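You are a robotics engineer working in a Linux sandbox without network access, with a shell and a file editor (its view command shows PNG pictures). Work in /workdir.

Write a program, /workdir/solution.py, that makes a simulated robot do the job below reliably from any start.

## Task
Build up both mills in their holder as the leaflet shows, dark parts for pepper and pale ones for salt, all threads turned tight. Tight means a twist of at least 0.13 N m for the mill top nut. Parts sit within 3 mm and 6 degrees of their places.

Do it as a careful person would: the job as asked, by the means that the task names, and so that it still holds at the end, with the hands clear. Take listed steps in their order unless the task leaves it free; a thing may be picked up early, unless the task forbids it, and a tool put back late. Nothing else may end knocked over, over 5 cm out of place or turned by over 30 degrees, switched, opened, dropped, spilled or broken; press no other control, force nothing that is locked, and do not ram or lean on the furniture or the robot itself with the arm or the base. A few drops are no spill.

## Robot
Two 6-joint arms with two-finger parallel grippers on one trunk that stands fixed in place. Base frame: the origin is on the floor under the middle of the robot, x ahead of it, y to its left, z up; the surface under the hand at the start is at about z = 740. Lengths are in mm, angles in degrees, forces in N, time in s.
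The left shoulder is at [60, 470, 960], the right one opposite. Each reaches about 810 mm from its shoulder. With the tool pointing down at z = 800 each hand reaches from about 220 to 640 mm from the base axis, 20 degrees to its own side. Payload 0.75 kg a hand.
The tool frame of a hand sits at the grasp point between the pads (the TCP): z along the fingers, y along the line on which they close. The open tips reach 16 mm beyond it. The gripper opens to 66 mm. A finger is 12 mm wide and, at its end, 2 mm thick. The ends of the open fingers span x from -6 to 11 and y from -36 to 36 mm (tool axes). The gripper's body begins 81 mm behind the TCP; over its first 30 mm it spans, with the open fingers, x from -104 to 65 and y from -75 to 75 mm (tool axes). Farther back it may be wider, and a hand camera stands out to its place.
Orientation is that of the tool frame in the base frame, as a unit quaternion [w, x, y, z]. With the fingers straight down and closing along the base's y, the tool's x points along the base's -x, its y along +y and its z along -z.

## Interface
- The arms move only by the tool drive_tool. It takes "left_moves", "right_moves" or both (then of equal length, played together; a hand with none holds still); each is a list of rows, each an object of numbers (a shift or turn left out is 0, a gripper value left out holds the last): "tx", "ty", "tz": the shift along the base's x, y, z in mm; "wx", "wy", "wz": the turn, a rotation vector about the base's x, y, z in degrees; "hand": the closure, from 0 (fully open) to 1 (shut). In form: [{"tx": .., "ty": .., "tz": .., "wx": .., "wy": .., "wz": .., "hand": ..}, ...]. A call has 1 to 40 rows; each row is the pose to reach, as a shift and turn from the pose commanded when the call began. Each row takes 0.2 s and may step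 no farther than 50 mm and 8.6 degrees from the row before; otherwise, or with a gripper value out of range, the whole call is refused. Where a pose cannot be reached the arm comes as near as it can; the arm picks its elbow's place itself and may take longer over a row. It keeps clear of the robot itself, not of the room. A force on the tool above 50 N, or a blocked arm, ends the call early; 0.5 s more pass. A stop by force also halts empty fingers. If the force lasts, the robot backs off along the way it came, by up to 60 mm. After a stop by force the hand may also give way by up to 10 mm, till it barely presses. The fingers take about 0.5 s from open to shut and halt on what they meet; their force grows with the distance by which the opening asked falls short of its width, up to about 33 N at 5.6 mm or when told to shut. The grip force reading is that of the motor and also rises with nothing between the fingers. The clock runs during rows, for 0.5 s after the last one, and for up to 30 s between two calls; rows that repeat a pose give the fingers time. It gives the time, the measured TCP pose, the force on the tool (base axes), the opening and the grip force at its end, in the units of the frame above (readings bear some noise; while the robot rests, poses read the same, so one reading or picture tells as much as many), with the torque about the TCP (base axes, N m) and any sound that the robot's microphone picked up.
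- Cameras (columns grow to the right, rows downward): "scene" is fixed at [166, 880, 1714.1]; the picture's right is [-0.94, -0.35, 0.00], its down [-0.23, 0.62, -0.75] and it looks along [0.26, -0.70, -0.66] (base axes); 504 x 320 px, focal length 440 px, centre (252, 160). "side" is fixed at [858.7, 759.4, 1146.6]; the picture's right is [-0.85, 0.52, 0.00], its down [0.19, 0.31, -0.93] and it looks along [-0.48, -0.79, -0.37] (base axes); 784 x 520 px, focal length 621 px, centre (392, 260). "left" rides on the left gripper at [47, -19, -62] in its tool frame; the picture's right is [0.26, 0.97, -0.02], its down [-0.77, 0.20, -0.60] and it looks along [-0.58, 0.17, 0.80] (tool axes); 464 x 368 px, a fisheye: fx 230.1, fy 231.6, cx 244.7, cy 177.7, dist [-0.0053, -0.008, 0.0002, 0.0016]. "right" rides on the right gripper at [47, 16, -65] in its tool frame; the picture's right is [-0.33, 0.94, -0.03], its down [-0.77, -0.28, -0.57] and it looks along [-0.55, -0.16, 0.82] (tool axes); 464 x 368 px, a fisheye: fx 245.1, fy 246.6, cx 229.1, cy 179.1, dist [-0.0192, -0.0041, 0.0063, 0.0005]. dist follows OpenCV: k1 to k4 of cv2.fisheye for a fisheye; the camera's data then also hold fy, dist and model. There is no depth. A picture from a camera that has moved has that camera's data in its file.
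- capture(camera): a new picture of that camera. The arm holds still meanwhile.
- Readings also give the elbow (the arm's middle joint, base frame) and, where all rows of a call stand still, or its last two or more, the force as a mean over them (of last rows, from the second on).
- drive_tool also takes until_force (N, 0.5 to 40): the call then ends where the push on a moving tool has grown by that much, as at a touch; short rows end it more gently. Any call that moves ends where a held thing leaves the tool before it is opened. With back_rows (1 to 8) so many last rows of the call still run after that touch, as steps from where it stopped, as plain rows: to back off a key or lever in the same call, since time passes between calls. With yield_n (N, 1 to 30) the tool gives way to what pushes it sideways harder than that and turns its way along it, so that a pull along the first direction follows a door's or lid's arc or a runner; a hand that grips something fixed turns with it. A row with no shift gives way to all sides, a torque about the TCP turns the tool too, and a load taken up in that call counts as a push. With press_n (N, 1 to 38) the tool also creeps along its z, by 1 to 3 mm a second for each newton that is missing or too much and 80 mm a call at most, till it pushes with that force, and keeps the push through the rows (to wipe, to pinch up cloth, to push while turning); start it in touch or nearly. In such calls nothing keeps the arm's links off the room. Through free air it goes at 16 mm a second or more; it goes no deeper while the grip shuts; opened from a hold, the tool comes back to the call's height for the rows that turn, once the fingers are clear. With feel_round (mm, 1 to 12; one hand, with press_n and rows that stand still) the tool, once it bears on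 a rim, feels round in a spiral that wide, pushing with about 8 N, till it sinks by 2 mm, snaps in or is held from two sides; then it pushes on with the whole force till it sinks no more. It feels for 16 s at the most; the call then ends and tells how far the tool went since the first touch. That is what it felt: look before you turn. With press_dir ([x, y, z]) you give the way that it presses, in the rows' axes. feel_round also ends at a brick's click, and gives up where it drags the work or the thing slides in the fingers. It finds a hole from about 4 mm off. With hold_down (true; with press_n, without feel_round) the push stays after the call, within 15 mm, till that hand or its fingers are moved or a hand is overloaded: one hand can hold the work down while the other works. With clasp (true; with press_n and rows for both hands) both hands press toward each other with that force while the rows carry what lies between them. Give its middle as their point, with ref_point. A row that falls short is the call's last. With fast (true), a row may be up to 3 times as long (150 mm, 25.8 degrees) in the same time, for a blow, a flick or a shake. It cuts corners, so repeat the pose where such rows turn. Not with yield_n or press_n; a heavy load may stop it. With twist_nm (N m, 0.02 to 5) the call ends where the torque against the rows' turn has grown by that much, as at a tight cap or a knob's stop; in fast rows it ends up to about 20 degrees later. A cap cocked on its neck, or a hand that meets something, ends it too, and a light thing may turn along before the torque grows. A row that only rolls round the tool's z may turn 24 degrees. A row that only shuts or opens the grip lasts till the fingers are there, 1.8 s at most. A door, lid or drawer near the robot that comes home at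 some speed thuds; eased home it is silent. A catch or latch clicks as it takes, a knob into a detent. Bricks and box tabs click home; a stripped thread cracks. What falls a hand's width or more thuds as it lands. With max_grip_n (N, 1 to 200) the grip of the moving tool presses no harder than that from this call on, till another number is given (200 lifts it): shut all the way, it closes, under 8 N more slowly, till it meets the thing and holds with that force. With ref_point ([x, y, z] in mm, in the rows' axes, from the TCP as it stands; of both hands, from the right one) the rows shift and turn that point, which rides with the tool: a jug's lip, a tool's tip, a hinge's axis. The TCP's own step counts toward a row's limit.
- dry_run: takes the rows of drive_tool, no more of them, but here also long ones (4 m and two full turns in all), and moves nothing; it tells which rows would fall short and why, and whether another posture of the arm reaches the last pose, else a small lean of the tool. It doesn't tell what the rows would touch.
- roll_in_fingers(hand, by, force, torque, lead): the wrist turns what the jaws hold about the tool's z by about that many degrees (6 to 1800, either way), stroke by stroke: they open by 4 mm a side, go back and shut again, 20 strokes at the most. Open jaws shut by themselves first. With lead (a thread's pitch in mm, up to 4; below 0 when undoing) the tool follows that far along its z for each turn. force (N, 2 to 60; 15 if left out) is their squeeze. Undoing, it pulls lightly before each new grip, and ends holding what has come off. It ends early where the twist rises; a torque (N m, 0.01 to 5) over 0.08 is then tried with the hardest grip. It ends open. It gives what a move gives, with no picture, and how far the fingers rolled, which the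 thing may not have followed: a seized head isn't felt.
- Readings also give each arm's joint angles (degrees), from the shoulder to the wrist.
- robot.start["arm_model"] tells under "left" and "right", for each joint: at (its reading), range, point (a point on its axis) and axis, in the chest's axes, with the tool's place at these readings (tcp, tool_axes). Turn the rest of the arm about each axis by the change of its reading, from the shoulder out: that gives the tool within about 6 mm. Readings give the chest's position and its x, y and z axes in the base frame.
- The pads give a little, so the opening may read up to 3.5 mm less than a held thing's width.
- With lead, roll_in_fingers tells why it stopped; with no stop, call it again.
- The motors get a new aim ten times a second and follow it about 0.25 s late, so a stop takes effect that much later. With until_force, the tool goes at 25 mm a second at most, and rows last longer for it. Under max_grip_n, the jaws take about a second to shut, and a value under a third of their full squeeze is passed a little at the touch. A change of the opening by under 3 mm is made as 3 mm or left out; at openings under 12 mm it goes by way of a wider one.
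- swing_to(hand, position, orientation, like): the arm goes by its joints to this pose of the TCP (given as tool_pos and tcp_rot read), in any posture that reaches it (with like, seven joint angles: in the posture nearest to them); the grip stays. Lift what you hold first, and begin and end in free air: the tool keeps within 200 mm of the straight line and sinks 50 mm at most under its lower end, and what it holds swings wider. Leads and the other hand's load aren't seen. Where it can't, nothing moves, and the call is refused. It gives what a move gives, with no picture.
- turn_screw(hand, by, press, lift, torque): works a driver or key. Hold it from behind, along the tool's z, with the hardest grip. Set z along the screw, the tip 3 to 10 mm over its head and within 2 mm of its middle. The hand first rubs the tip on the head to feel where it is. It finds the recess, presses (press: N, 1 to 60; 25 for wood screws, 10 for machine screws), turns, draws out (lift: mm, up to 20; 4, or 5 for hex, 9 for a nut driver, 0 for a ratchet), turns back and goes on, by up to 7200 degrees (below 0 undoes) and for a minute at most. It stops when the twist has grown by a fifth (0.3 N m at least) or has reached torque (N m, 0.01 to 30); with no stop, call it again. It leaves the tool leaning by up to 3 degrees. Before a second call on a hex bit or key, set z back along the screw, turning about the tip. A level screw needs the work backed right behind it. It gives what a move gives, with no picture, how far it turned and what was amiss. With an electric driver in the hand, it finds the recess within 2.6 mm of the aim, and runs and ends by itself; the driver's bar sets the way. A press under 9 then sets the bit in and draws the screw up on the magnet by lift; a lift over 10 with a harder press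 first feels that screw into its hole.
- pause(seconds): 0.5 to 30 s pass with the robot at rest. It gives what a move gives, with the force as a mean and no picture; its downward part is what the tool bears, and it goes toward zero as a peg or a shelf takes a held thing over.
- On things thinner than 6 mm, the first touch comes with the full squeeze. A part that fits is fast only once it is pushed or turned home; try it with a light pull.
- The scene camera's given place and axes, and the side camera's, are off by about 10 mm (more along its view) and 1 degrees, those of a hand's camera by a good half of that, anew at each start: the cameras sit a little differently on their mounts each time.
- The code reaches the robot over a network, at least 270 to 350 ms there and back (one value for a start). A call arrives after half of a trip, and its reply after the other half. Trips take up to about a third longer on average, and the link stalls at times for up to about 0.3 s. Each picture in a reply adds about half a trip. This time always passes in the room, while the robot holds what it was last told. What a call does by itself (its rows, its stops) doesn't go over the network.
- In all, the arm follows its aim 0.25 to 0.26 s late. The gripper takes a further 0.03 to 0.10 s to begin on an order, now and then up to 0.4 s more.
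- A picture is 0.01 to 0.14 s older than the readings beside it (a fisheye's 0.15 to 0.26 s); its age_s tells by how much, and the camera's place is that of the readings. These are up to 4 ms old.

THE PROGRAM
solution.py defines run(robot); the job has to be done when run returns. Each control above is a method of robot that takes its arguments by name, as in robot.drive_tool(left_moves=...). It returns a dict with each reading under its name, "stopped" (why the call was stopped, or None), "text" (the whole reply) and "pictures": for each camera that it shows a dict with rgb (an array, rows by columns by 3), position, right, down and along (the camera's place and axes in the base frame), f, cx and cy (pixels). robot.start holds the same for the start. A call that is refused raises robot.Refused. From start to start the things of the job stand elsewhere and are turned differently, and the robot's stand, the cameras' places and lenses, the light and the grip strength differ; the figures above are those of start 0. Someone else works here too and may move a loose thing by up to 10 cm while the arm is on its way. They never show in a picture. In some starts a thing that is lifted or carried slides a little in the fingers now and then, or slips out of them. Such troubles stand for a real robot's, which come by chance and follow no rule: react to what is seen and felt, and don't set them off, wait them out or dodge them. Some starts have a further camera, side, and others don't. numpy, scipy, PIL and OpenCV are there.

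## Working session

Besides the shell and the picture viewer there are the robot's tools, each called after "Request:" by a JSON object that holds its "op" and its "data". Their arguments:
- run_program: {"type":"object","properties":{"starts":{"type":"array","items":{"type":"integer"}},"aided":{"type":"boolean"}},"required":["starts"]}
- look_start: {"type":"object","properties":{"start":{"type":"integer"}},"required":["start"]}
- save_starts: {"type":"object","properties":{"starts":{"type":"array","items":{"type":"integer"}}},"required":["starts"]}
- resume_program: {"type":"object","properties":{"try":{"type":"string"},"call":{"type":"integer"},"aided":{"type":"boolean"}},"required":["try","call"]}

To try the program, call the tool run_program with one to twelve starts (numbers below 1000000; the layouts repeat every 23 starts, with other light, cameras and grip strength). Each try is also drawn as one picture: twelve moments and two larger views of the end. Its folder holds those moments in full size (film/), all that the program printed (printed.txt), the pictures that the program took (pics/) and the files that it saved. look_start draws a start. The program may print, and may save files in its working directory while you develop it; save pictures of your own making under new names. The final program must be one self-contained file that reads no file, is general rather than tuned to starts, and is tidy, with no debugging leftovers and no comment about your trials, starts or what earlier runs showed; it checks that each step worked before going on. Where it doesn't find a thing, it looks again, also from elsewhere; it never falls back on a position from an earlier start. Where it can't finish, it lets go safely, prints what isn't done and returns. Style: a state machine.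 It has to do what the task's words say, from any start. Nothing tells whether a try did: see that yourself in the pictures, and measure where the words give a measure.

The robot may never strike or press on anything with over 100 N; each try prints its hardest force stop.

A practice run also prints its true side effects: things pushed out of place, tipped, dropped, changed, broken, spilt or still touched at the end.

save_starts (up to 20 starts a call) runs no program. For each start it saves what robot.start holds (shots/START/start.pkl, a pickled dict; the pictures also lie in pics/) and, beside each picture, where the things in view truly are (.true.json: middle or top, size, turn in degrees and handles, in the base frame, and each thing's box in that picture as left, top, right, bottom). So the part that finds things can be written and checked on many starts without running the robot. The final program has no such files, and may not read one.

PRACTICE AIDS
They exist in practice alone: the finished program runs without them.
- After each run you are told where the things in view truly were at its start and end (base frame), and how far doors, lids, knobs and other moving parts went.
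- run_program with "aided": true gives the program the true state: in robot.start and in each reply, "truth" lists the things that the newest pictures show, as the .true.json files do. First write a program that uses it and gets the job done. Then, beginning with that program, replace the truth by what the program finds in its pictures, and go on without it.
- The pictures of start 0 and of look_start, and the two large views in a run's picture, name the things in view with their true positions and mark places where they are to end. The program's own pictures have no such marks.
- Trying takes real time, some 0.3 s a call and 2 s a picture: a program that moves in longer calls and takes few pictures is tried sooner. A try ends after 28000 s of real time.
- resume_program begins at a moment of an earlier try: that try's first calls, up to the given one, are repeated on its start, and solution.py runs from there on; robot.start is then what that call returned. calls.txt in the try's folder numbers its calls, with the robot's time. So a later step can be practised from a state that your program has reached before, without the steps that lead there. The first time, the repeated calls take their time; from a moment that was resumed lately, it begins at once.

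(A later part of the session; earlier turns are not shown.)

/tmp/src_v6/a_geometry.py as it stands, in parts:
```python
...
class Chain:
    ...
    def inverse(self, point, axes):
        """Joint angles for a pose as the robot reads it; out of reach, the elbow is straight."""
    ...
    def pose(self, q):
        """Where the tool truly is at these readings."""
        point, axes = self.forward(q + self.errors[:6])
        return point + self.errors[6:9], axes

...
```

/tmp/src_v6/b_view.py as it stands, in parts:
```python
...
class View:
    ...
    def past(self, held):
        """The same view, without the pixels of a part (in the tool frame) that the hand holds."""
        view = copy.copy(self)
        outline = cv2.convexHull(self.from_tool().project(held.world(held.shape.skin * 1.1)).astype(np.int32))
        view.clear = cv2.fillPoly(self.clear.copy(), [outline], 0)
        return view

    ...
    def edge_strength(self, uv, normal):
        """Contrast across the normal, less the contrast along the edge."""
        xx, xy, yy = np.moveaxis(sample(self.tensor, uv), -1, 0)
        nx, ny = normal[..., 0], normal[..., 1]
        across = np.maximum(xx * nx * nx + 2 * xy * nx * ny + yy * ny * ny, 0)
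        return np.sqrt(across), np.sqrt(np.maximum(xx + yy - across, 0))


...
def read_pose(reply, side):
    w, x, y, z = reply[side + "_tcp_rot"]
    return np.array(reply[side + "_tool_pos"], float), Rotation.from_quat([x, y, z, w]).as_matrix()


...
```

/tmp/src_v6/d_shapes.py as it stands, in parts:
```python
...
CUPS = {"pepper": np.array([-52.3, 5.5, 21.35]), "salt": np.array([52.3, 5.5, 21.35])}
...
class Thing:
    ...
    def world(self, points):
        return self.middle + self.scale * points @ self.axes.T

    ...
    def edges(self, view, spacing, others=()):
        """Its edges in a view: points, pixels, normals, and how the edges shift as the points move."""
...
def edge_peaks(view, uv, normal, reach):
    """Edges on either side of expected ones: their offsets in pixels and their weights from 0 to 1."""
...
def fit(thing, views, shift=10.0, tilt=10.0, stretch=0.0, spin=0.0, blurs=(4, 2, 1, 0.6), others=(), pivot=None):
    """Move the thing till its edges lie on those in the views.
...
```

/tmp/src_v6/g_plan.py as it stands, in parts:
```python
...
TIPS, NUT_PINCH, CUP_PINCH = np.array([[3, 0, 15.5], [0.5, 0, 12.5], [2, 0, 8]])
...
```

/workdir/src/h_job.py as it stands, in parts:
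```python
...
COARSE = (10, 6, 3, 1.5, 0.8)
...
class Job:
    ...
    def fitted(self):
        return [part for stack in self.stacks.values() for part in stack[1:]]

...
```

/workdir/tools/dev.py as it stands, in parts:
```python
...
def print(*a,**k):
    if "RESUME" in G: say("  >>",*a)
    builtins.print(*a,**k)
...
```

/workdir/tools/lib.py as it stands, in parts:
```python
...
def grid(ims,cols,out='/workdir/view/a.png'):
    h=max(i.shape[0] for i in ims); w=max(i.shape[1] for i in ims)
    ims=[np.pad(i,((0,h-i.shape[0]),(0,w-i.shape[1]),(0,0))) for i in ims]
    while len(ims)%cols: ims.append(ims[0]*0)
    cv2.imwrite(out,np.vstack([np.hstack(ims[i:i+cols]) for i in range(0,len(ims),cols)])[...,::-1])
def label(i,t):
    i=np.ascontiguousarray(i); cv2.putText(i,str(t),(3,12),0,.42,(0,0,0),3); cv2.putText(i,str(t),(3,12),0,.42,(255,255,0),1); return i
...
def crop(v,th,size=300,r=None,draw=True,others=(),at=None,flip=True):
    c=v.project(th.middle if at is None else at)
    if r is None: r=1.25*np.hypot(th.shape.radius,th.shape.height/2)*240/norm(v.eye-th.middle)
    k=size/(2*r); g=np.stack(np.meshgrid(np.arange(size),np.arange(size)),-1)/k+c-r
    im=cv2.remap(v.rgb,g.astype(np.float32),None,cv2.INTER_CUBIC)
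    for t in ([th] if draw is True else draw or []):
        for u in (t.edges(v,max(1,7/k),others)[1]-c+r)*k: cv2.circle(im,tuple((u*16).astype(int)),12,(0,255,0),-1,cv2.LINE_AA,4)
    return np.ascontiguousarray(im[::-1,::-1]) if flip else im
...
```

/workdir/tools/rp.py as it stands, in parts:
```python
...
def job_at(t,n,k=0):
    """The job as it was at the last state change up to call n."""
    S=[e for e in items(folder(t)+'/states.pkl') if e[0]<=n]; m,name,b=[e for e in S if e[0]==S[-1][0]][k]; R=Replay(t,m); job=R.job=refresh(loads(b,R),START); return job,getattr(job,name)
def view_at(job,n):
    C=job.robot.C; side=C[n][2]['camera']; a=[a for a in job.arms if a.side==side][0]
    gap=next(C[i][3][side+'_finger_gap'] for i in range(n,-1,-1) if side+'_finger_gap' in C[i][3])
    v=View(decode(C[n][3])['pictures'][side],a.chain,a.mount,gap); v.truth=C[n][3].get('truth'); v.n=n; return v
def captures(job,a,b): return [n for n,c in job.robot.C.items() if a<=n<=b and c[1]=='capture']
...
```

View /workdir/view/a.png

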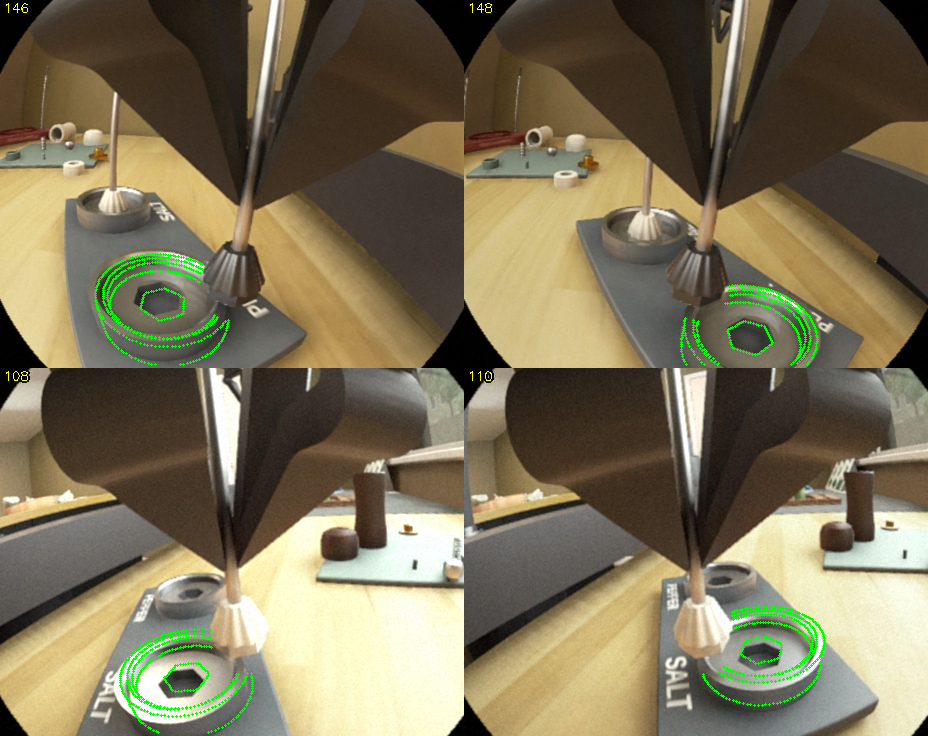

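```bash
cd /workdir/tools; ./py <<'E'
job,st=job_at('039_start10',143)
ims=[]
cup=job.stacks['pepper'][0]
V=[view_at(job,n).past(job.grip.part) for n in captures(job,144,148)]
f=fit(copy.copy(cup),V,(2.5,2.5,1),0,blurs=COARSE); print(f.middle-cup.middle,f.margin)
h=fit(copy.copy(job.holder),V,(6,6,1),0,spin=4,blurs=COARSE,others=job.fitted()); print(h.middle-job.holder.middle,h.margin,h.world(CUPS['pepper'])-cup.middle)
for v in V:
    ims.append(crop(v,f,400,draw=False)); ims.append(crop(v,f,400))
    p,uv,nrm,g=f.edges(v,2); o,w=edge_peaks(v,uv,nrm,5); a,al=v.edge_strength(uv,nrm); print(len(p),np.percentile(a,[10,25,50,75,90]),np.percentile(al,[25,50,75]), np.percentile(np.sqrt(v.tensor[...,0]+v.tensor[...,2])[v.clear>0],[10,25,50]))
grid(ims,2)
E
sed -n '1,/^class Thing/p' ../src/d_shapes.py
```

```text
[ 1.8 -1.4  0.8] 0.07216012491239011
[1.6 2.  5.3] 0.2764266102136224 [1.8 2.1 5.3]
673 [ 1.1  2.5  4.4  7.4 18. ] [0.6 1.  1.8] [0.5 0.8 1.3]
514 [ 0.8  1.6  4.2  8.7 18.7] [0.6 1.1 1.9] [0.5 0.7 1.2]


# ------------------------------------------------------------------ shapes

class Turned:
    """A solid of revolution, from its half section: (radius, height) up the outside, then down the bore."""

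    def __init__(self, *section):
        self.section = np.array(section, float)
        self.radius, self.height = self.section.max(0)
        self.section[:, 1] -= self.height / 2
        self.sides = np.roll(self.section, -1, 0) - self.section
        self.normals = unit(self.sides)[:, ::-1] * [1, -1]
        self.sharp = (self.normals * np.roll(self.normals, 1, 0)).sum(1) < 0.8
        solid = np.zeros((int(self.height * 8), int(self.radius * 8)), np.uint8)
        cv2.fillPoly(solid, [np.int32(np.array(section) * 8)], 1)
        self.solid = cv2.erode(solid, np.ones((4, 4)))
        i, share = spread_over(np.ceil(norm(self.sides) / 3).astype(int) * (self.normals[:, 0] > -0.1))
        at = self.section[i] + share[:, None] * self.sides[i]
        i, share = spread_over(np.ceil(at[:, 0] * 1.5).astype(int))
        self.skin = heading(360 * share) * at[i, :1] + Z * at[i, 1:]

    def depth(self, axis):
        """How far it reaches below its middle when its axis points this way."""
        return (self.section @ [norm(axis[:2]), -axis[2]]).max()

    def contour(self, eye, spacing):
        """Points and tangents of the outline and rims that show from the eye, all in the solid's frame."""
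        toward, far = bearing(eye), np.hypot(eye[0], eye[1]) + 1e-6
        (r, z), (nr, nz) = self.section.T, self.normals.T
        count = np.ceil(2 * np.pi * r / spacing).astype(int)
        i, share = spread_over(count)
        facing = [nr[k] * (far * np.cos(2 * np.pi * share) - r[i]) + nz[k] * (eye[2] - z[i]) > 0 for k in (i, i - 1)]
        shows = np.where(self.sharp[i], facing[0] | facing[1], facing[0] != facing[1])
        i, out = i[shows], heading(toward + 360 * share[shows])
        points, tangents = [out * r[i, None] + Z * z[i, None]], [out[:, [1, 0, 2]] * [-1, 1, 0]]
        graze = (r - nz * (eye[2] - z) / (nr + 1e-9)) / far
        i, share = spread_over(np.round(norm(self.sides) / spacing).astype(int) * ((abs(graze) < 1) & (nr > 0)))
        at = self.section[i] + share[:, None] * self.sides[i]
        for way in (-1, 1):
            out = heading(toward + way * np.degrees(np.arccos(graze[i])))
            points.append(out * at[:, :1] + Z * at[:, 1:])
            tangents.append(unit(out * self.sides[i, :1] + Z * self.sides[i, 1:]))
        points, tangents = np.concatenate(points), np.concatenate(tangents)
        shows = ~self.hides(points, eye)
        return points[shows], tangents[shows]

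    def hides(self, points, eye):
        way = unit(eye - points)
        reach = np.hypot(self.radius, self.height / 2)
        nearest = -(points * way).sum(1)
        along = np.linspace(np.maximum(nearest - reach, 1), np.maximum(nearest + reach, 1), 24, axis=1)
        ray = points[:, None] + way[:, None] * along[..., None]
        return sample(self.solid, 8 * np.stack([norm(ray[..., :2]), ray[..., 2] + self.height / 2], -1)).any(1)


def spread_over(counts):
    """For so many even samples on each item: the item's number and the share of the way along it."""
    item = np.repeat(np.arange(len(counts)), counts)
    return item, (np.arange(len(item)) - (np.cumsum(counts) - counts)[item] + 0.5) / counts[item]


def along_lines(starts, ends, spacing):
    """Points and tangents on straight edges."""
    i, share = spread_over(np.ceil(norm(ends - starts) / spacing).astype(int))
    return starts[i] + share[:, None] * (ends - starts)[i], unit(ends - starts)[i]


class Keyed(Turned):
    """A turned solid that is six-sided between two heights: a shaft's foot, or the socket for it."""

    def __init__(self, corner, low, high, *section):
        super().__init__(*section)
        self.corner, self.high = corner, high - self.height / 2
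        ring = corner * heading(np.arange(30, 360, 60)) + (low - self.height / 2) * Z
        self.lines = np.r_[ring, ring], np.r_[np.roll(ring, 1, 0), ring + (high - low) * Z]

    def contour(self, eye, spacing):
        points, tangents = super().contour(eye, spacing)
        keep = (norm(points[:, :2]) > self.corner) | (points[:, 2] > self.high + 0.1)
        flats = np.array(along_lines(*self.lines, spacing))
        return np.concatenate([(points[keep], tangents[keep]), flats[:, ~self.hides(flats[0], eye)]], 1)


class Plate:
    """A rectangular plate with turned solids (shape, place) on it; the frame's origin is under the plate."""

    def __init__(self, corner, *fittings):
        self.corners, self.fittings = np.array([(1, 1, 1), (-1, 1, 1), (-1, -1, 1), (1, -1, 1)]) * corner, fittings
        self.radius, self.height = np.hypot(*corner[:2]), corner[2]
        self.skin = np.concatenate([self.rim(3)[0]] + [place + shape.skin for shape, place in fittings])

    def rim(self, spacing):
        return along_lines(self.corners, np.roll(self.corners, 1, 0), spacing)

    def contour(self, eye, spacing):
        pieces = [self.rim(spacing)]
        for shape, place in self.fittings:
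            points, tangents = shape.contour(eye - place, spacing)
            pieces.append((points + place, tangents))
        points, tangents = np.concatenate(pieces, 1)
        shows = ~self.hides(points, eye)
        return points[shows], tangents[shows]

    def hides(self, points, eye):
        hidden = np.zeros(len(points), bool)
        for shape, place in self.fittings:
            hidden |= shape.hides(points - place, eye - place)
        return hidden


CUP = Keyed(11.1, 7.1, 7.1, (30.5, 0), (30.5, 14.5), (26.9, 14.5), (25.1, 12.9), (25.1, 7.1), (0, 7.1), (0, 0))
CUPS = {"pepper": np.array([-52.3, 5.5, 21.35]), "salt": np.array([52.3, 5.5, 21.35])}
SHAPES = {
    "holder": Plate((100, 47.6, 12), *((CUP, place) for place in CUPS.values())),
    "cup": CUP,
    "board": Plate((111.8, 109.5, 7.7)),
    "shaft": Keyed(10.5, 0, 6.8, (0, 0), (9.3, 0), (9.3, 6.8), (12.2, 6.8), (5.8, 20.6), (2.6, 20.6),
                   (2.6, 150.9), (0, 150.9)),
    "cone": Turned((0, 0), (9.8, 0), (9.8, 6.8), (12.2, 6.8), (5.8, 20.6), (0, 20.6)),
    "ring": Turned((16.5, 0), (16.5, 13), (16, 15.2), (8.8, 15.2), (14.2, 0)),
    "spring": Turned((5.5, 0), (5.5, 26.5), (4, 26.5), (4, 0)),
    "body": Turned((23.7, 0), (23.9, 22), (21, 45), (21, 60), (23.8, 85), (23.4, 100),
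                   (19.5, 100), (19.2, 94), (14.1, 94), (14.1, 20), (17.3, 16), (17.9, 0)),
    "guide": Turned((17.8, 0.3), (17.8, 4.7), (8.2, 4.7), (8.2, 14), (7.4, 16.2), (3.1, 16.2), (3.1, 1.6), (4.6, 0)),
    "head": Turned((22.8, 0), (23.4, 7), (23.4, 16), (23, 22), (20.4, 29.2), (3.3, 34.3), (3.3, 18), (9, 13), (9.3, 0)),
    "nut": Turned((6, 0), (6, 3.2), (11.2, 6.2), (11.9, 9), (11.8, 11.7), (11, 14.7), (9.6, 17.6),
                  (0, 17.6), (0, 10), (3.3, 10), (3.3, 0)),
}
DRUMS = {"shaft": [(12, 22), (2.5, 150.9)], "guide": [(17.8, 4.7), (8.2, 16.2)]}


def outside(excess):
    """Distance from a box, given how far a point lies beyond each pair of its faces."""
    return norm(np.maximum(excess, 0)) + np.minimum(excess.max(-1), 0)


class Thing:
```

View /workdir/view/a.png

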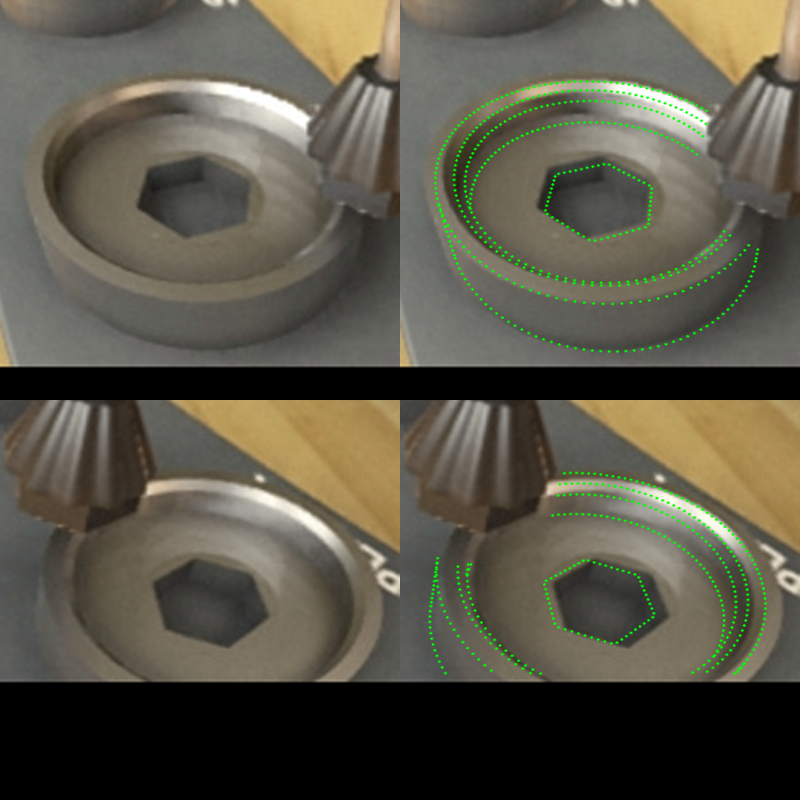

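```bash
cd /workdir/tools; sed -n '344,420p' /tmp/lg/039_start18 | cut -c1-200
```

```text
928 pick 13 right salt nut None [646.4 -374.9 738.9] pitch 0 h 10 
935 pick nut [645.7 -374.2 739.5] mv [-0.6 0.7 0.6] tilt 10.4 m 0.30 tf [2.3 4.2 1.5] tilt 14
 likeness 0.73 tilt 10
 likeness -0.03 tilt 156
 adv 940 True (-0.9 -0.6 23.0) (-3.0 -1.2 12.3) (0.1 -0.4 4.1) (0.6 -0.3 3.6) (1.6 -0.2 3.3)
941 lift 13
943 held nut [-1. 0.1 13.6] mv [0.1 0.1 -0.9] tilt 0.5 m 0.13 tf [1.7 5. 0.1] tilt 15
943 aim 13 gap 23.8
948 held nut [-0.3 0.7 12.6] mv [-0.5 -0.4 0.7] tilt 0.8 m 0.36 tf [-1.7 1.2 -2.1] tilt 6
948 mill head [289. -41.8 875.7] mv [1.4 -0.9 0.5] tilt 0.4 m 0.26 tf [-1. 0.8 -2.7] tilt 0
948 rod shaft [288.7 -41.6 824.7] mv [-1.4 -0. -0.3] tilt 0.4 m 0.14 tf [-1.7 1.6 -1.7] tilt 0 dyaw -6
948 thread 13
 adv 958 True (0.1 -0.5 11.3) (0.0 -0.8 7.9) (0.1 -0.3 5.8) (0.5 0.9 4.2) (0.2 0.8 2.2) (0.1 0.3 -0.0) (-0.0 0.3 -2.2) (0.1 0.3 -3.8) (0.6 0.8 -3.8)
 bear 0.2 [0.8 -0.3 -0.7] F 8.1 gap 23.4 [-102.0]
 adv 962 True (0.2 0.0 -0.7) (0.3 -0.1 -0.6)
964 nut_has_caught head [292.6 -42.5 875.6] mv [3.6 -0.7 -0.] tilt 0.4 m 0.09 tf [1.4 3.5 -0.6] tilt 14
966 nut_has_caught head [293.2 -40.8 875.6] mv [4.2 1. -0.] tilt 0.4 m 0.11 tf [-0.2 1.8 -0.6] tilt 15
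 caught True
967 regrip 13
 bear -0.8 [0.4 -0.4 -0.1] F 0.6 gap 23.0 [-93.0]
971 regrip nut [287.6 -41.6 903.9] mv [0.6 0. 1.1] tilt 0.0 m 0.21 tf [-0.6 0.6 -0.9] tilt 14
 adv 974 True (0.3 -0.8 -0.5) (0.3 -1.0 -0.6) (0.3 -0.9 -0.6)
 bear 0.2 [-0.1 0.1 -0.4] F 7.1 gap 23.8 [-93.0]
976 screw 13
977 regrip 13
 bear -0.8 [0.1 -0.1 0.2] F -0.1 gap 23.4 [-93.0]
981 regrip nut [285.4 -39.9 903.5] mv [-2.3 1.6 -0.4] tilt 0.0 m 0.04 tf [42.6 82.9 -2.5] tilt 0
 >> regrip: the nut isn't where it was
981 recover 13
983 check 13
988 mill head [283.4 -41. 874.9] mv [-5.6 0.8 -0.8] tilt 0.4 m 0.02 tf [44.6 83. -1.9] tilt 0
988 check nut [288.1 -40.9 902.7] mv [-1. 0.9 -0.] tilt 0.3 m 0.03 tf [39.9 83.9 -1.7] tilt 0
 >> check: the nut isn't on its mill
988 recover 13
988 start 13
992 survey 13
1054 take_stock shaft [329.6 40.3 825.] mv [-0.8 -0.4 -0.2] tilt 1.8 m 0.06 tf [-0.6 2.7 -2.] tilt 0 dyaw -7
1054 take_stock body [329.4 42.1 801.5] mv [-1.5 0.3 -4.1] tilt 0.1 m 0.10 tf [-1.4 0.9 2.5] tilt 0
1054 take_stock head [330. 40.6 875.4] mv [-0.9 -1. -0.1] tilt 1.2 m 0.19 tf [-2. 1.4 -2.4] tilt 0
1054 take_stock shaft [315.2 -65.9 824.9] mv [0.2 -0. 0.] tilt 0.6 m 0.01 tf [13.8 108.9 -1.9] tilt 0 dyaw -7
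1054 take_stock body [311.9 -65.5 807.1] mv [-1.9 0.4 1.5] tilt 2.3 m 0.01 tf [16.1 108.5 -3.1] tilt 0
1054 take_stock head [312.8 -67.1 877.5] mv [-1.1 -1.2 1.9] tilt 0.6 m 0.01 tf [15.2 109.1 -4.5] tilt 0
 >> the salt mill has come apart
1054 check 7
1059 mill cup [313.3 -65.2 753.9] mv [-0.5 0.7 0.] tilt 0.0 m 0.38 
1059 check shaft [309.2 -68.4 824.5] mv [-4.1 -3.1 -0.4] tilt 1.5 m 0.04 tf [19.8 111.4 -1.5] tilt 0 dyaw -4
 >> check: the shaft isn't on its mill
1059 recover 7
1059 start 7
1063 survey 7
1125 take_stock shaft [330.4 40. 823.7] mv [-0. -0.8 -1.4] tilt 1.8 m 0.04 tf [-1.4 3. -0.7] tilt 0 dyaw -7
1125 take_stock body [328.6 41.6 800.9] mv [-2.3 -0.3 -4.5] tilt 0.5 m 0.08 tf [-0.6 1.4 3.1] tilt 0
1125 take_stock head [328.9 41. 874.6] mv [-2. -0.7 -0.7] tilt 3.3 m 0.15 tf [-0.9 1. -1.6] tilt 0
1125 choose 7
 loose bodys(212,-79)L88:0.67 shafts(217,6):0.35 spring(207,19)L34:0.32 holder 0.26
1125 rearrange 7
 >> rearrange: the shaft can't be gripped
1125 recover 7
1125 start 7
```

```bash
cd /workdir/tools; sed -n '419,520p' /tmp/lg/039_start8 | grep -v '^ loose' | cut -c1-200
```

```text
1180 pick 13 right pepper nut None [478.7 -469.5 760.4] pitch 0 h 10 
1186 pick nut [473.1 -466.2 754.1] mv [-5.6 3.4 -6.4] tilt 5.5 m 0.38 tf [2.9 3.2 -0.1] tilt 0
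 likeness 1.48 tilt 6
 likeness 0.32 tilt 161
 adv 1191 True (6.7 -0.9 25.5) (1.5 -0.5 13.4) (1.0 -0.6 5.8) (1.0 -0.2 3.3) (0.5 0.3 0.3)
1192 lift 13
1194 held nut [0.2 0.7 12.7] mv [0. 0.7 1.3] tilt 9.2 m 0.22 tf [2.7 3.4 0.8] tilt 1
1194 aim 13 gap 22.8
1199 held nut [0.1 1.1 12.5] mv [0.3 0.1 -0.4] tilt 0.3 m 0.46 tf [-1.4 3.5 -0.3] tilt 3
1199 mill head [324.9 -58.3 885.3] mv [0.9 -0.9 -0.1] tilt 0.6 m 0.36 tf [-0.9 3.3 -0.3] tilt 0
1199 rod shaft [324.5 -58.7 835.5] mv [-1.3 -0.6 -0.2] tilt 0.3 m 0.34 tf [-1.5 3.7 0.5] tilt 0 dyaw -1
1199 thread 13
 adv 1209 False (-1.1 -0.6 9.7) (-1.4 -1.2 7.7) (0.2 -0.5 5.2) (0.2 -0.5 4.1) (0.3 -0.2 1.9) (1.0 -0.6 -1.0) (1.2 -0.2 -1.1) (2.0 0.8 -1.1) (1.9 1.2 -1.2)
 bear 0.2 [-0.7 -0.1 -0.1] F 8.7 gap 22.8 [120.0]
 adv 1213 True (0.0 -0.0 -1.2) (-0.2 -0.3 -0.2)
1215 nut_has_caught head [325.3 -57.3 885.3] mv [0.4 0.9 0.] tilt 0.6 m 0.24 tf [-1.3 3.3 0.7] tilt 2
1217 nut_has_caught head [323.7 -55.3 885.3] mv [-1.3 3. 0.] tilt 0.6 m 0.30 tf [-0.7 3.3 0.7] tilt 1
 caught True
1218 regrip 13
 bear -0.8 [0. 0.1 -0.] F -0.8 gap 22.8 [120.0]
1222 regrip nut [323.4 -51. 919.2] mv [-3.4 6.3 3.] tilt 0.0 m 0.37 tf [-1.4 4. -1.2] tilt 0
 adv 1225 True (-0.9 -2.7 -1.3) (0.2 -0.8 -1.0) (0.2 -0.8 -1.0)
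 bear 0.2 [-0.1 0.6 -0.2] F 11.0 gap 23.1 [120.0]
1227 screw 13
1230 check 13
1235 mill head [324.1 -59.4 885.2] mv [-0.8 -1.1 -0.] tilt 0.6 m 0.02 tf [8.9 45.4 -0.2] tilt 0
1235 check nut [325.5 -58.3 911.7] mv [0.3 -0. 0.] tilt 0.7 m -0.01 tf [7.5 44.3 6.3] tilt 0
 >> check: the nut isn't on its mill
1235 recover 13
1235 start 13
1239 survey 13
1301 take_stock shaft [335.4 -14.6 834.4] mv [0.8 1.1 -1.8] tilt 2.4 m 0.04 tf [-2.4 0.6 1.6] tilt 0 dyaw 6
1301 take_stock body [334. -16.2 814.6] mv [0.7 0.6 -3.] tilt 1.1 m 0.13 tf [-1. 3.2 2.4] tilt 0
1301 take_stock head [333.9 -16.6 885.5] mv [0.1 -0.7 -0.4] tilt 1.0 m 0.19 tf [-0.9 2.6 -0.5] tilt 0
1301 take_stock shaft [271.1 68.7 836.3] mv [-0.2 -1.6 -0.] tilt 2.5 m 0.04 tf [-1.1 3.3 -0.3] tilt 0 dyaw 2
1301 take_stock body [272.8 70.5 816.6] mv [1.2 -0.8 -1.8] tilt 0.7 m 0.09 tf [-3.8 1.5 0.4] tilt 0
1301 take_stock head [271.1 71.1 887.1] mv [-0.6 0.6 0.6] tilt 3.4 m 0.13 tf [-1.1 1.9 -2.1] tilt 0
1301 check 13
1306 mill head [333.5 -16.4 886.] mv [-0.3 -0.6 0.2] tilt 0.6 m 0.43 tf [-0.5 2.4 -1.] tilt 0
1306 check nut [335.2 -14.6 913.] mv [1.4 1.8 0.6] tilt 1.5 m 0.14 tf [-2.2 0.6 5.] tilt 0
1308 regrip 13
 bear -0.8 [0.5 1.2 0.4] F 2.8 gap 61.9 [126.0]
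1312 regrip nut [334.6 -17.7 919.6] mv [1.8 0.1 1.4] tilt 0.0 m 0.46 tf [-1.6 3.7 -1.6] tilt 0
 adv 1314 False (-1.2 -0.4 16.6) (-0.9 0.8 14.0)
 >> regrip: the nut isn't in the fingers
1315 recover 13
1317 check 13
1322 mill head [333.5 -16.4 886.] mv [0. 0. -0.] tilt 0.6 m 0.45 tf [-0.5 2.4 -1.] tilt 0
1322 check nut [335.7 -14.7 913.1] mv [1.8 1.7 0.8] tilt 1.9 m 0.14 tf [-2.7 0.7 4.9] tilt 0
1324 regrip 13
 bear -0.8 [-0. -0.2 -0.6] F 1.2 gap 61.9 [126.0]
1328 regrip nut [334.6 -17.7 919.4] mv [1.8 0.1 1.1] tilt 0.0 m 0.44 tf [-1.6 3.7 -1.4] tilt 0
 adv 1332 True (-1.3 -0.2 11.0) (-0.5 -0.5 -0.8) (-0.2 -0.9 -1.1) (-0.2 -0.9 -1.1)
 bear 0.2 [-0.4 0.3 -0.2] F 11.9 gap 22.8 [126.0]
1334 tighten 13
 twists 1 4 0 -1 2 5 1 8 7 6 7 6 5 7 -1 3 3 1 2 6 1 5 2 4 6 6 10 8 5 7 5 3 2 3 0 4 -2 3 gap 22.8
1372 regrip 13
 bear -0.8 [-0.4 -0.3 0.2] F 0.1 gap 22.8 [126.0]
1376 regrip nut [333.8 -14. 918.2] mv [-0.8 3.7 -1.2] tilt 0.0 m 0.39 tf [-1.8 3. -1.2] tilt 1
 adv 1379 True (1.0 -3.4 -2.7) (-1.6 -0.4 -1.3) (-1.2 0.1 -1.2)
 bear 0.2 [-0.1 -0.1 -0.2] F 8.4 gap 23.1 [127.0]
1381 tighten 13
 twists 3 1 0 7 1 4 6 4 7 6 1 6 -1 4 0 3 -1 -1 2 2 6 4 0 1 9 7 1 5 5 5 4 3 4 7 6 6 2 2 gap 23.1
1419 regrip 13
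 bear -0.8 [-0.1 -0.3 0.1] F 2.8 gap 23.1 [127.0]
1423 regrip nut [330.6 -14.2 918.6] mv [-3.2 -0.2 0.4] tilt 0.0 m -0.00 tf [-29.6 20.2 -4.6] tilt 13
 >> regrip: the nut isn't where it was
1423 recover 13
1425 check 13
1430 mill head [328.7 -6.3 885.8] mv [-4.8 10.2 -0.2] tilt 0.6 m 0.08 tf [5.3 12.3 -0.8] tilt 0
1430 check nut [334.5 -15.7 912.5] mv [0.6 0.7 0.2] tilt 0.8 m 0.01 tf [0.5 21.7 3.5] tilt 0
 >> check: the nut isn't on its mill
1430 recover 13
1430 start 13
```

```bash
cd /workdir/tools; ./py <<'E'
job,st=job_at('039_start18',948)
ims=[label(view_at(job,n).rgb[::-1,::-1],n) for n in captures(job,943,981)]
grid(ims[:1]+ims[2:],3)
C=job.robot.C
for n in range(949,982):
    r=C[n][3]
    if 'right_tool_pos' in r:
        p,A=read_pose(r,'right'); print(n,C[n][1],p,A[:,2],r['right_contact_force'],r['right_moment'],r['right_finger_gap'],r.get('stopped'),[l for l in r['text'].split('\n') if 'sound' in l or 'heard' in l])
    else: print(n,[(t['name'][:12],t['centre'],t.get('tilt'),t['yaw']) for t in r['truth'] if any(k in t['name'] for k in('salt','holder','nut'))])
E
```

```text
949 drive_tool [277.9 -37.7 939.1] [ 0.1  0.1 -1. ] [-5.9, -11.4, -3.5] [0.24, -0.19, 0.03] 23.8 None []
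950 drive_tool [281.2 -37.1 936.9] [ 0.1  0.1 -1. ] [0.7, 2.7, 5.1] [-0.31, 0.09, -0.03] 23.8 None []
951 drive_tool [281.1 -37.4 933.5] [ 0.1  0.1 -1. ] [0.8, 3.2, 4.5] [-0.32, 0.08, -0.02] 23.8 None []
952 drive_tool [281.2 -37.  931.4] [ 0.1  0.1 -1. ] [0.6, 1.7, 4.0] [-0.3, 0.09, -0.02] 23.8 None []
953 drive_tool [281.6 -35.8 929.8] [ 0.1  0.1 -1. ] [1.0, 3.0, 4.6] [-0.3, 0.12, -0.03] 23.8 None []
954 drive_tool [281.3 -35.9 927.8] [ 0.1  0.1 -1. ] [1.6, 1.3, 4.5] [-0.3, 0.11, -0.02] 23.8 None []
955 drive_tool [281.2 -36.4 925.6] [ 0.1  0.1 -1. ] [0.9, 2.7, 4.7] [-0.29, 0.12, 0.0] 23.8 None []
956 drive_tool [281.2 -36.4 923.5] [ 0.1  0.1 -1. ] [1.3, 1.9, 3.9] [-0.28, 0.12, 0.0] 23.8 None []
957 drive_tool [281.3 -36.5 921.9] [ 0.1  0.1 -1. ] [2.8, 5.6, 7.7] [-0.28, 0.14, -0.05] 23.8 None []
958 drive_tool [281.7 -36.  921.9] [ 0.1  0.1 -1. ] [2.3, 5.5, 7.9] [-0.28, 0.11, -0.06] 23.8 None []
959 drive_tool [282.5 -36.3 921.2] [ 0.1  0.1 -1. ] [0.0, 0.2, 8.1] [0.26, -0.08, 0.02] 23.4 None []
960 drive_tool [279.4 -37.  916. ] [ 0.1  0.1 -1. ] [0.6, 2.6, 2.5] [0.26, 0.06, 0.05] 23.0 None []
961 drive_tool [279.6 -37.  916.8] [ 0.1  0.1 -1. ] [2.2, 6.1, -5.4] [0.21, -0.12, 0.05] 23.0 None []
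962 drive_tool [279.7 -37.1 916.9] [ 0.1  0.1 -1. ] [2.1, 6.6, -6.2] [0.2, -0.11, 0.06] 23.0 None []
963 drive_tool [280.3 -37.6 917.2] [ 0.1  0.1 -1. ] [0.0, 0.4, -7.4] [0.3, -0.07, 0.09] 23.0 None []
964 [('mill holder', [322.0, 24.0, 745.0], 0, -93.0), ('salt grinder', [306.0, -36.0, 824.0], 15, -94.0), ('salt grinder', [323.0, -31.0, 761.0], 5, 34.0), ('salt mill bo', [311.0, -34.0, 808.0], 14, 13.0), ('salt mill he', [294.0, -39.0, 875.0], 14, -59.0), ('mill top nut', [329.0, 78.0, 901.0], 0, 93.0), ('mill top nut', [286.0, -41.0, 904.0], 15, 175.0)]
965 drive_tool [279.2 -36.6 917.3] [ 0.1  0.1 -1. ] [2.3, 6.4, -5.2] [0.13, 0.05, -0.02] 23.0 None []
966 [('mill holder', [322.0, 24.0, 745.0], 0, -93.0), ('salt grinder', [306.0, -35.0, 825.0], 15, -94.0), ('salt grinder', [323.0, -31.0, 762.0], 6, 34.0), ('salt mill bo', [311.0, -34.0, 808.0], 15, 13.0), ('salt mill he', [293.0, -39.0, 875.0], 15, -59.0), ('mill top nut', [329.0, 78.0, 901.0], 0, 93.0), ('mill top nut', [285.0, -41.0, 904.0], 15, 175.0)]
967 drive_tool [279.7 -37.  917.8] [ 0.1  0.1 -1. ] [4.0, 9.4, -5.0] [-0.07, 0.0, -0.01] 23.0 None []
968 drive_tool [280.1 -37.4 917.7] [ 0.1  0.1 -1. ] [2.6, 7.8, 0.6] [0.02, -0.07, 0.0] 23.0 None []
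969 drive_tool [280.6 -37.7 917.7] [ 0.1  0.1 -1. ] [3.0, 5.2, 1.3] [0.06, -0.12, 0.01] 38.2 None []
970 drive_tool [281.1 -38.2 917.5] [ 0.1  0.1 -1. ] [1.8, 4.7, 1.4] [-0.05, 0.02, 0.01] 38.2 None []
971 [('mill holder', [322.0, 24.0, 745.0], 0, -93.0), ('salt grinder', [306.0, -35.0, 823.0], 14, -94.0), ('salt grinder', [323.0, -31.0, 761.0], 4, 34.0), ('salt mill bo', [312.0, -34.0, 808.0], 14, 13.0), ('salt mill he', [293.0, -39.0, 875.0], 14, -59.0), ('mill top nut', [329.0, 78.0, 901.0], 0, 93.0), ('mill top nut', [287.0, -41.0, 903.0], 14, 175.0)]
972 drive_tool [280.6 -38.7 916.6] [ 0.1  0.1 -1. ] [2.5, 4.2, 4.1] [-0.2, 0.0, -0.02] 38.2 None []
973 drive_tool [280.6 -38.9 916.5] [ 0.1  0.1 -1. ] [0.8, 2.4, 1.8] [0.03, -0.09, -0.01] 38.2 None []
974 drive_tool [280.6 -38.8 916.5] [ 0.1  0.1 -1. ] [2.1, 3.8, 1.9] [0.04, -0.09, 0.04] 38.2 None []
975 drive_tool [280.3 -39.8 916.3] [ 0.1  0.1 -1. ] [-2.4, -5.3, -0.4] [0.33, -0.2, 0.03] 23.8 None []
976 drive_tool [280.2 -39.7 915.9] [ 0.1  0.1 -1. ] [-1.5, -5.5, 7.1] [0.33, -0.2, 0.03] 23.8 None []
977 drive_tool [281.9 -41.2 914. ] [ 0.1  0.1 -1. ] [-0.7, -2.3, 7.0] [0.12, -0.31, -0.02] 23.4 None []
978 drive_tool [282.  -41.3 914.2] [ 0.1  0.1 -1. ] [1.1, -0.1, -0.1] [0.11, -0.38, 0.11] 23.4 None []
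979 drive_tool [280.4 -41.1 913.8] [ 0.1  0.1 -1. ] [0.9, -0.7, -0.7] [0.25, -0.21, 0.08] 38.6 None []
980 drive_tool [278.3 -40.7 913.6] [ 0.1  0.1 -1. ] [-1.3, -2.9, -0.5] [-0.09, -0.02, -0.01] 38.6 None []
981 [('mill holder', [316.0, -10.0, 745.0], 0, -99.0), ('salt grinder', [210.0, -63.0, 752.0], 88, -170.0), ('salt grinder', [212.0, -122.0, 754.0], 90, 180.0), ('salt mill bo', [211.0, -79.0, 755.0], 90, -180.0), ('salt mill he', [209.0, -9.0, 755.0], 90, -180.0), ('mill top nut', [328.0, 43.0, 901.0], 0, 87.0), ('mill top nut', [208.0, 18.0, 754.0], 88, -178.0)]
```

View /workdir/view/a.png

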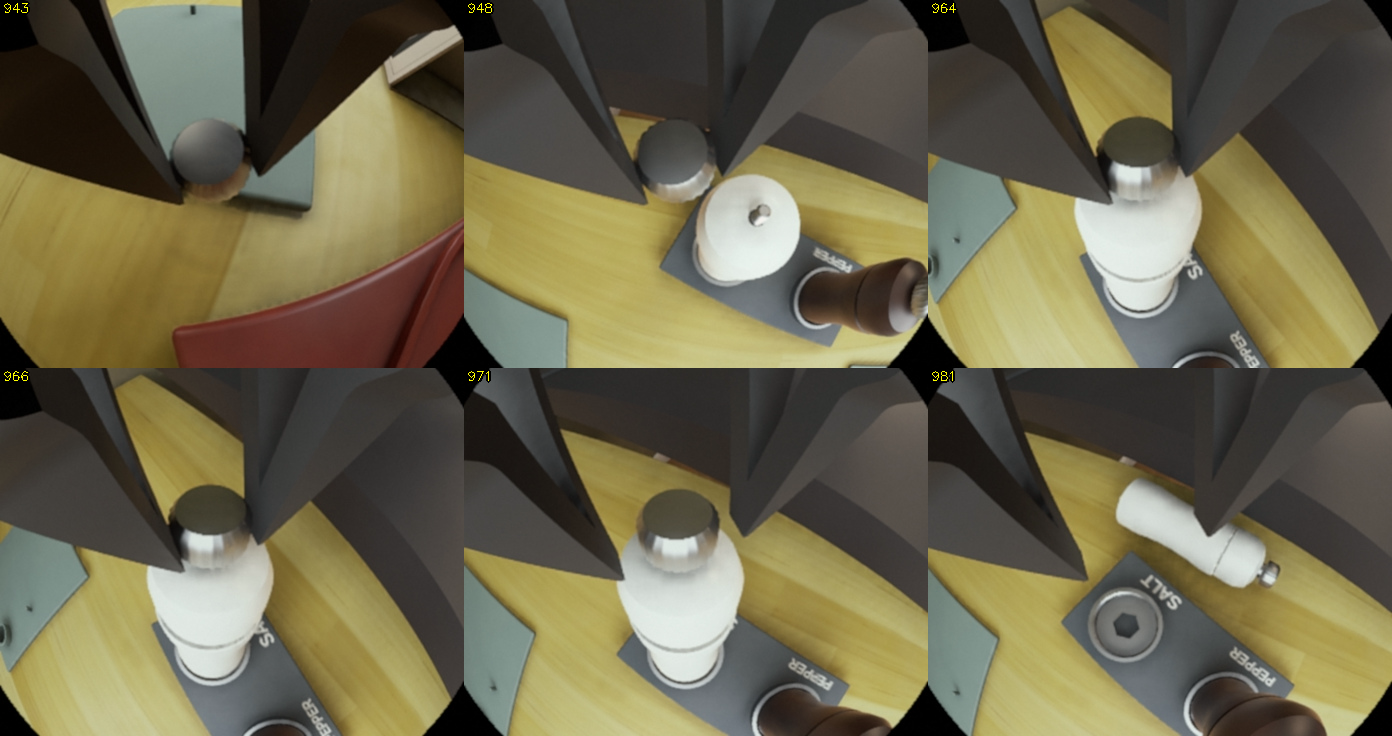

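```bash
cd /workdir/tools; ./py <<'E'
job,st=job_at('039_start8',1199)
ims=[label(view_at(job,n).rgb[::-1,::-1],n) for n in (1215,1222,1233,1328,1376,1423)]
grid(ims,3)
C=job.robot.C; ch=job.arms[1].chain
np.set_printoptions(precision=1)
for n in list(range(1209,1234))+list(range(1379,1424,3)):
    r=C[n][3]
    if 'right_tool_pos' in r:
        q=ch.inverse(*read_pose(r,'right')); p,A=ch.pose(q); print(n,p+A@NUT_PINCH,np.degrees(A[:2,2]),'q5 %.0f'%q[5],r['right_contact_force'],r['right_moment'],r['right_finger_gap'],(r.get('stopped') or '')[:60])
    else: print(n,[(t['name'][:12],t['centre'],t.get('tilt'),t['yaw']) for t in r['truth'] if any(k in t['name'] for k in('pepper mill head','holder'))])
E
cat scr.py
```

```text
1209 [326.4 -56.2 921.1] [5.5 7.5] q5 -152 [1.0, -1.6, 9.6] [0.12, -0.22, 0.0] 22.8 
1210 [325.7 -56.4 921.1] [5.4 7.3] q5 -151 [-1.3, -2.8, 8.7] [0.23, -0.24, 0.03] 22.8 
1211 [325.8 -56.6 917.4] [5.4 7.1] q5 168 [2.4, 4.2, 8.0] [-0.37, 0.13, -0.02] 22.8 
1212 [325.8 -56.6 917.7] [5.4 7.1] q5 168 [3.1, 5.8, -5.1] [0.02, -0.33, 0.05] 22.8 
1213 [325.6 -56.9 918.7] [5.3 7. ] q5 168 [-2.0, -2.2, -7.3] [0.22, -0.39, -0.01] 22.8 
1214 [325.8 -57.8 918.8] [5.1 7. ] q5 168 [-0.4, -0.5, -7.2] [0.27, -0.36, 0.04] 22.8 
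1215 [('mill holder', [299.0, 0.0, 759.0], 0, 121.0), ('pepper mill ', [324.0, -54.0, 886.0], 2, -31.0)]
1216 [324.  -55.4 919. ] [5.2 7.2] q5 168 [8.5, 9.1, -3.1] [-0.36, 0.09, -0.01] 22.8 
1217 [('mill holder', [299.0, 1.0, 759.0], 0, 120.0), ('pepper mill ', [323.0, -52.0, 886.0], 1, -31.0)]
1218 [324.1 -55.4 918.9] [5.3 7.3] q5 168 [2.4, 5.5, -4.5] [-0.14, 0.09, -0.02] 22.8 
1219 [324.1 -55.3 918.9] [5.3 7.3] q5 168 [1.8, 2.8, -0.8] [-0.02, -0.14, 0.02] 22.8 
1220 [323.8 -55.2 918.8] [5.1 7.3] q5 168 [1.2, 2.7, -0.1] [-0.02, -0.11, 0.01] 37.8 
1221 [323.8 -55.2 918.9] [5.2 7.2] q5 -168 [3.8, 5.6, 2.1] [-0.2, 0.2, -0.02] 37.8 
1222 [('mill holder', [299.0, 1.0, 759.0], 0, 120.0), ('pepper mill ', [322.0, -47.0, 885.0], 0, -32.0)]
1223 [322.5 -53.7 919. ] [5.2 7.4] q5 -168 [0.1, 0.7, 2.1] [-0.2, 0.27, 0.03] 37.8 
1224 [323.6 -51.8 919.4] [5.5 8. ] q5 -168 [0.1, -0.2, 2.6] [-0.24, 0.13, -0.02] 37.8 
1225 [323.6 -51.8 919.4] [5.5 8. ] q5 -168 [1.4, -1.0, 1.2] [-0.19, 0.07, 0.05] 37.8 
1226 [323.5 -51.8 919.4] [5.5 7.8] q5 -168 [-5.9, -9.5, 0.1] [0.24, -0.26, -0.01] 23.1 
1227 [323.4 -51.1 919.2] [5.7 8. ] q5 -167 [4.2, 4.3, 11.0] [-0.41, 0.21, 0.0] 23.1 
1228 [316.6 -50.3 914.7] [4.9 7.5] q5 167 [0.1, 3.3, 7.3] [-0.31, 0.33, 0.16] 23.1 
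1229 [319.6 -52.1 913.6] [5.2 7.1] q5 168 [0.2, -0.2, 3.8] [0.01, 0.13, -0.02] 38.1 
1230 [317.2 -56.4 958.9] [5.2 7.2] q5 168 [1.0, -0.3, -6.5] [0.29, -0.11, 0.01] 38.1 
1231 [325.6 -74.4 951.8] [11.2 17.9] q5 33 [7.4, 11.8, 0.1] [-0.31, 0.14, 0.02] 62.3 
1232 [327.4 -80.7 949.9] [13.1 20.2] q5 -1 [5.7, 8.6, 1.6] [-0.28, 0.13, 0.02] 62.3 
1233 [('mill holder', [305.0, 32.0, 759.0], 0, 126.0), ('pepper mill ', [333.0, -14.0, 885.0], 0, -23.0)]
1379 [332.6 -13.9 918.2] [5.5 7.6] q5 -167 [-2.5, -5.0, -0.6] [-0.07, 0.03, 0.02] 37.8 
1382 [334.5 -15.2 917.7] [5.5 7.5] q5 -159 [2.8, 3.4, 10.9] [-0.39, -0.03, 0.03] 23.1 
1385 [337.3 -17.  917.2] [5.9 7.3] q5 -132 [5.9, 7.8, 13.3] [-0.62, 0.0, 0.07] 23.1 
1388 [337.  -18.8 917.1] [5.7 7. ] q5 -105 [-0.5, -2.8, 9.4] [-0.58, -0.1, 0.06] 23.4 
1391 [333.1 -17.  916.7] [5.1 7.2] q5 -78 [-2.8, -3.7, 8.9] [-0.15, -0.15, 0.06] 23.4 
1394 [331.1 -16.1 916.9] [5.2 7.3] q5 -51 [-0.6, -1.6, 6.6] [-0.11, 0.12, -0.01] 23.4 
1397 [331.4 -15.8 916.7] [5.2 7.4] q5 -24 [-5.0, -7.9, 5.0] [0.19, -0.29, 0.03] 23.4 
1400 [331.9 -16.3 916.2] [5.4 7.2] q5 3 [0.3, 1.4, 8.0] [-0.12, 0.06, 0.02] 23.1 
1403 [334.1 -17.1 915.6] [5.5 7.3] q5 30 [1.2, 2.2, 9.4] [-0.31, -0.08, 0.04] 23.1 
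1406 [335.8 -18.6 915.4] [5.6 7.1] q5 57 [1.5, -1.1, 6.9] [-0.32, -0.21, 0.09] 23.1 
1409 [335.9 -19.2 915. ] [5.5 6.8] q5 84 [-0.8, -5.0, 7.0] [-0.13, -0.11, 0.05] 23.1 
1412 [333.1 -17.8 914.5] [5.2 6.8] q5 111 [-0.7, -3.5, 6.3] [-0.12, 0.12, 0.04] 23.1 
1415 [330.3 -16.  914.5] [5. 7.] q5 138 [-2.3, -2.2, 6.9] [-0.3, 0.21, 0.07] 23.1 
1418 [329.9 -14.5 914.5] [5.  7.2] q5 165 [-2.1, -3.0, 7.3] [-0.16, 0.13, 0.02] 23.1 
1421 [330.1 -14.4 914.7] [5.1 7.1] q5 168 [2.3, 4.0, 2.1] [-0.23, 0.22, -0.02] 38.1 
from rp import *
import sys
def calls(t):
    f=open(f'/workdir/runs/{t}/calls.pkl','rb')
    while 1:
        try: yield pickle.load(f)
        except EOFError: return
def states(t):
    f=open(f'/workdir/runs/{t}/states.pkl','rb')
    while 1:
        try: yield pickle.load(f)
        except EOFError: return
for t in sys.argv[1:]:
    S=list(states(t)); C={c[0]:c for c in calls(t)}; print('==',t)
    for (n,name,b),(m,nx,_) in zip(S,S[1:]):
        if name in('screw','regrip','tighten'):
            job=loads(b,None); s=job.arm.side; r=C[m][3]; ch=job.arm.chain; q=ch.inverse(*read_pose(r,s)); p,a=ch.pose(q); pin=p+12*a[:,2]
            seat,_=job.seat(job.mill)
            print(m,name[:3],'gap',r[s+'_finger_gap'],'w %.1f'%job.grip.width,'rel',(pin-np.r_[job.tip[:2],seat.at(10)[2]]).round(1),'tw',r[s+'_moment'][2],'F',r[s+'_contact_force'][2],(r['stopped'] or '')[:25])
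```

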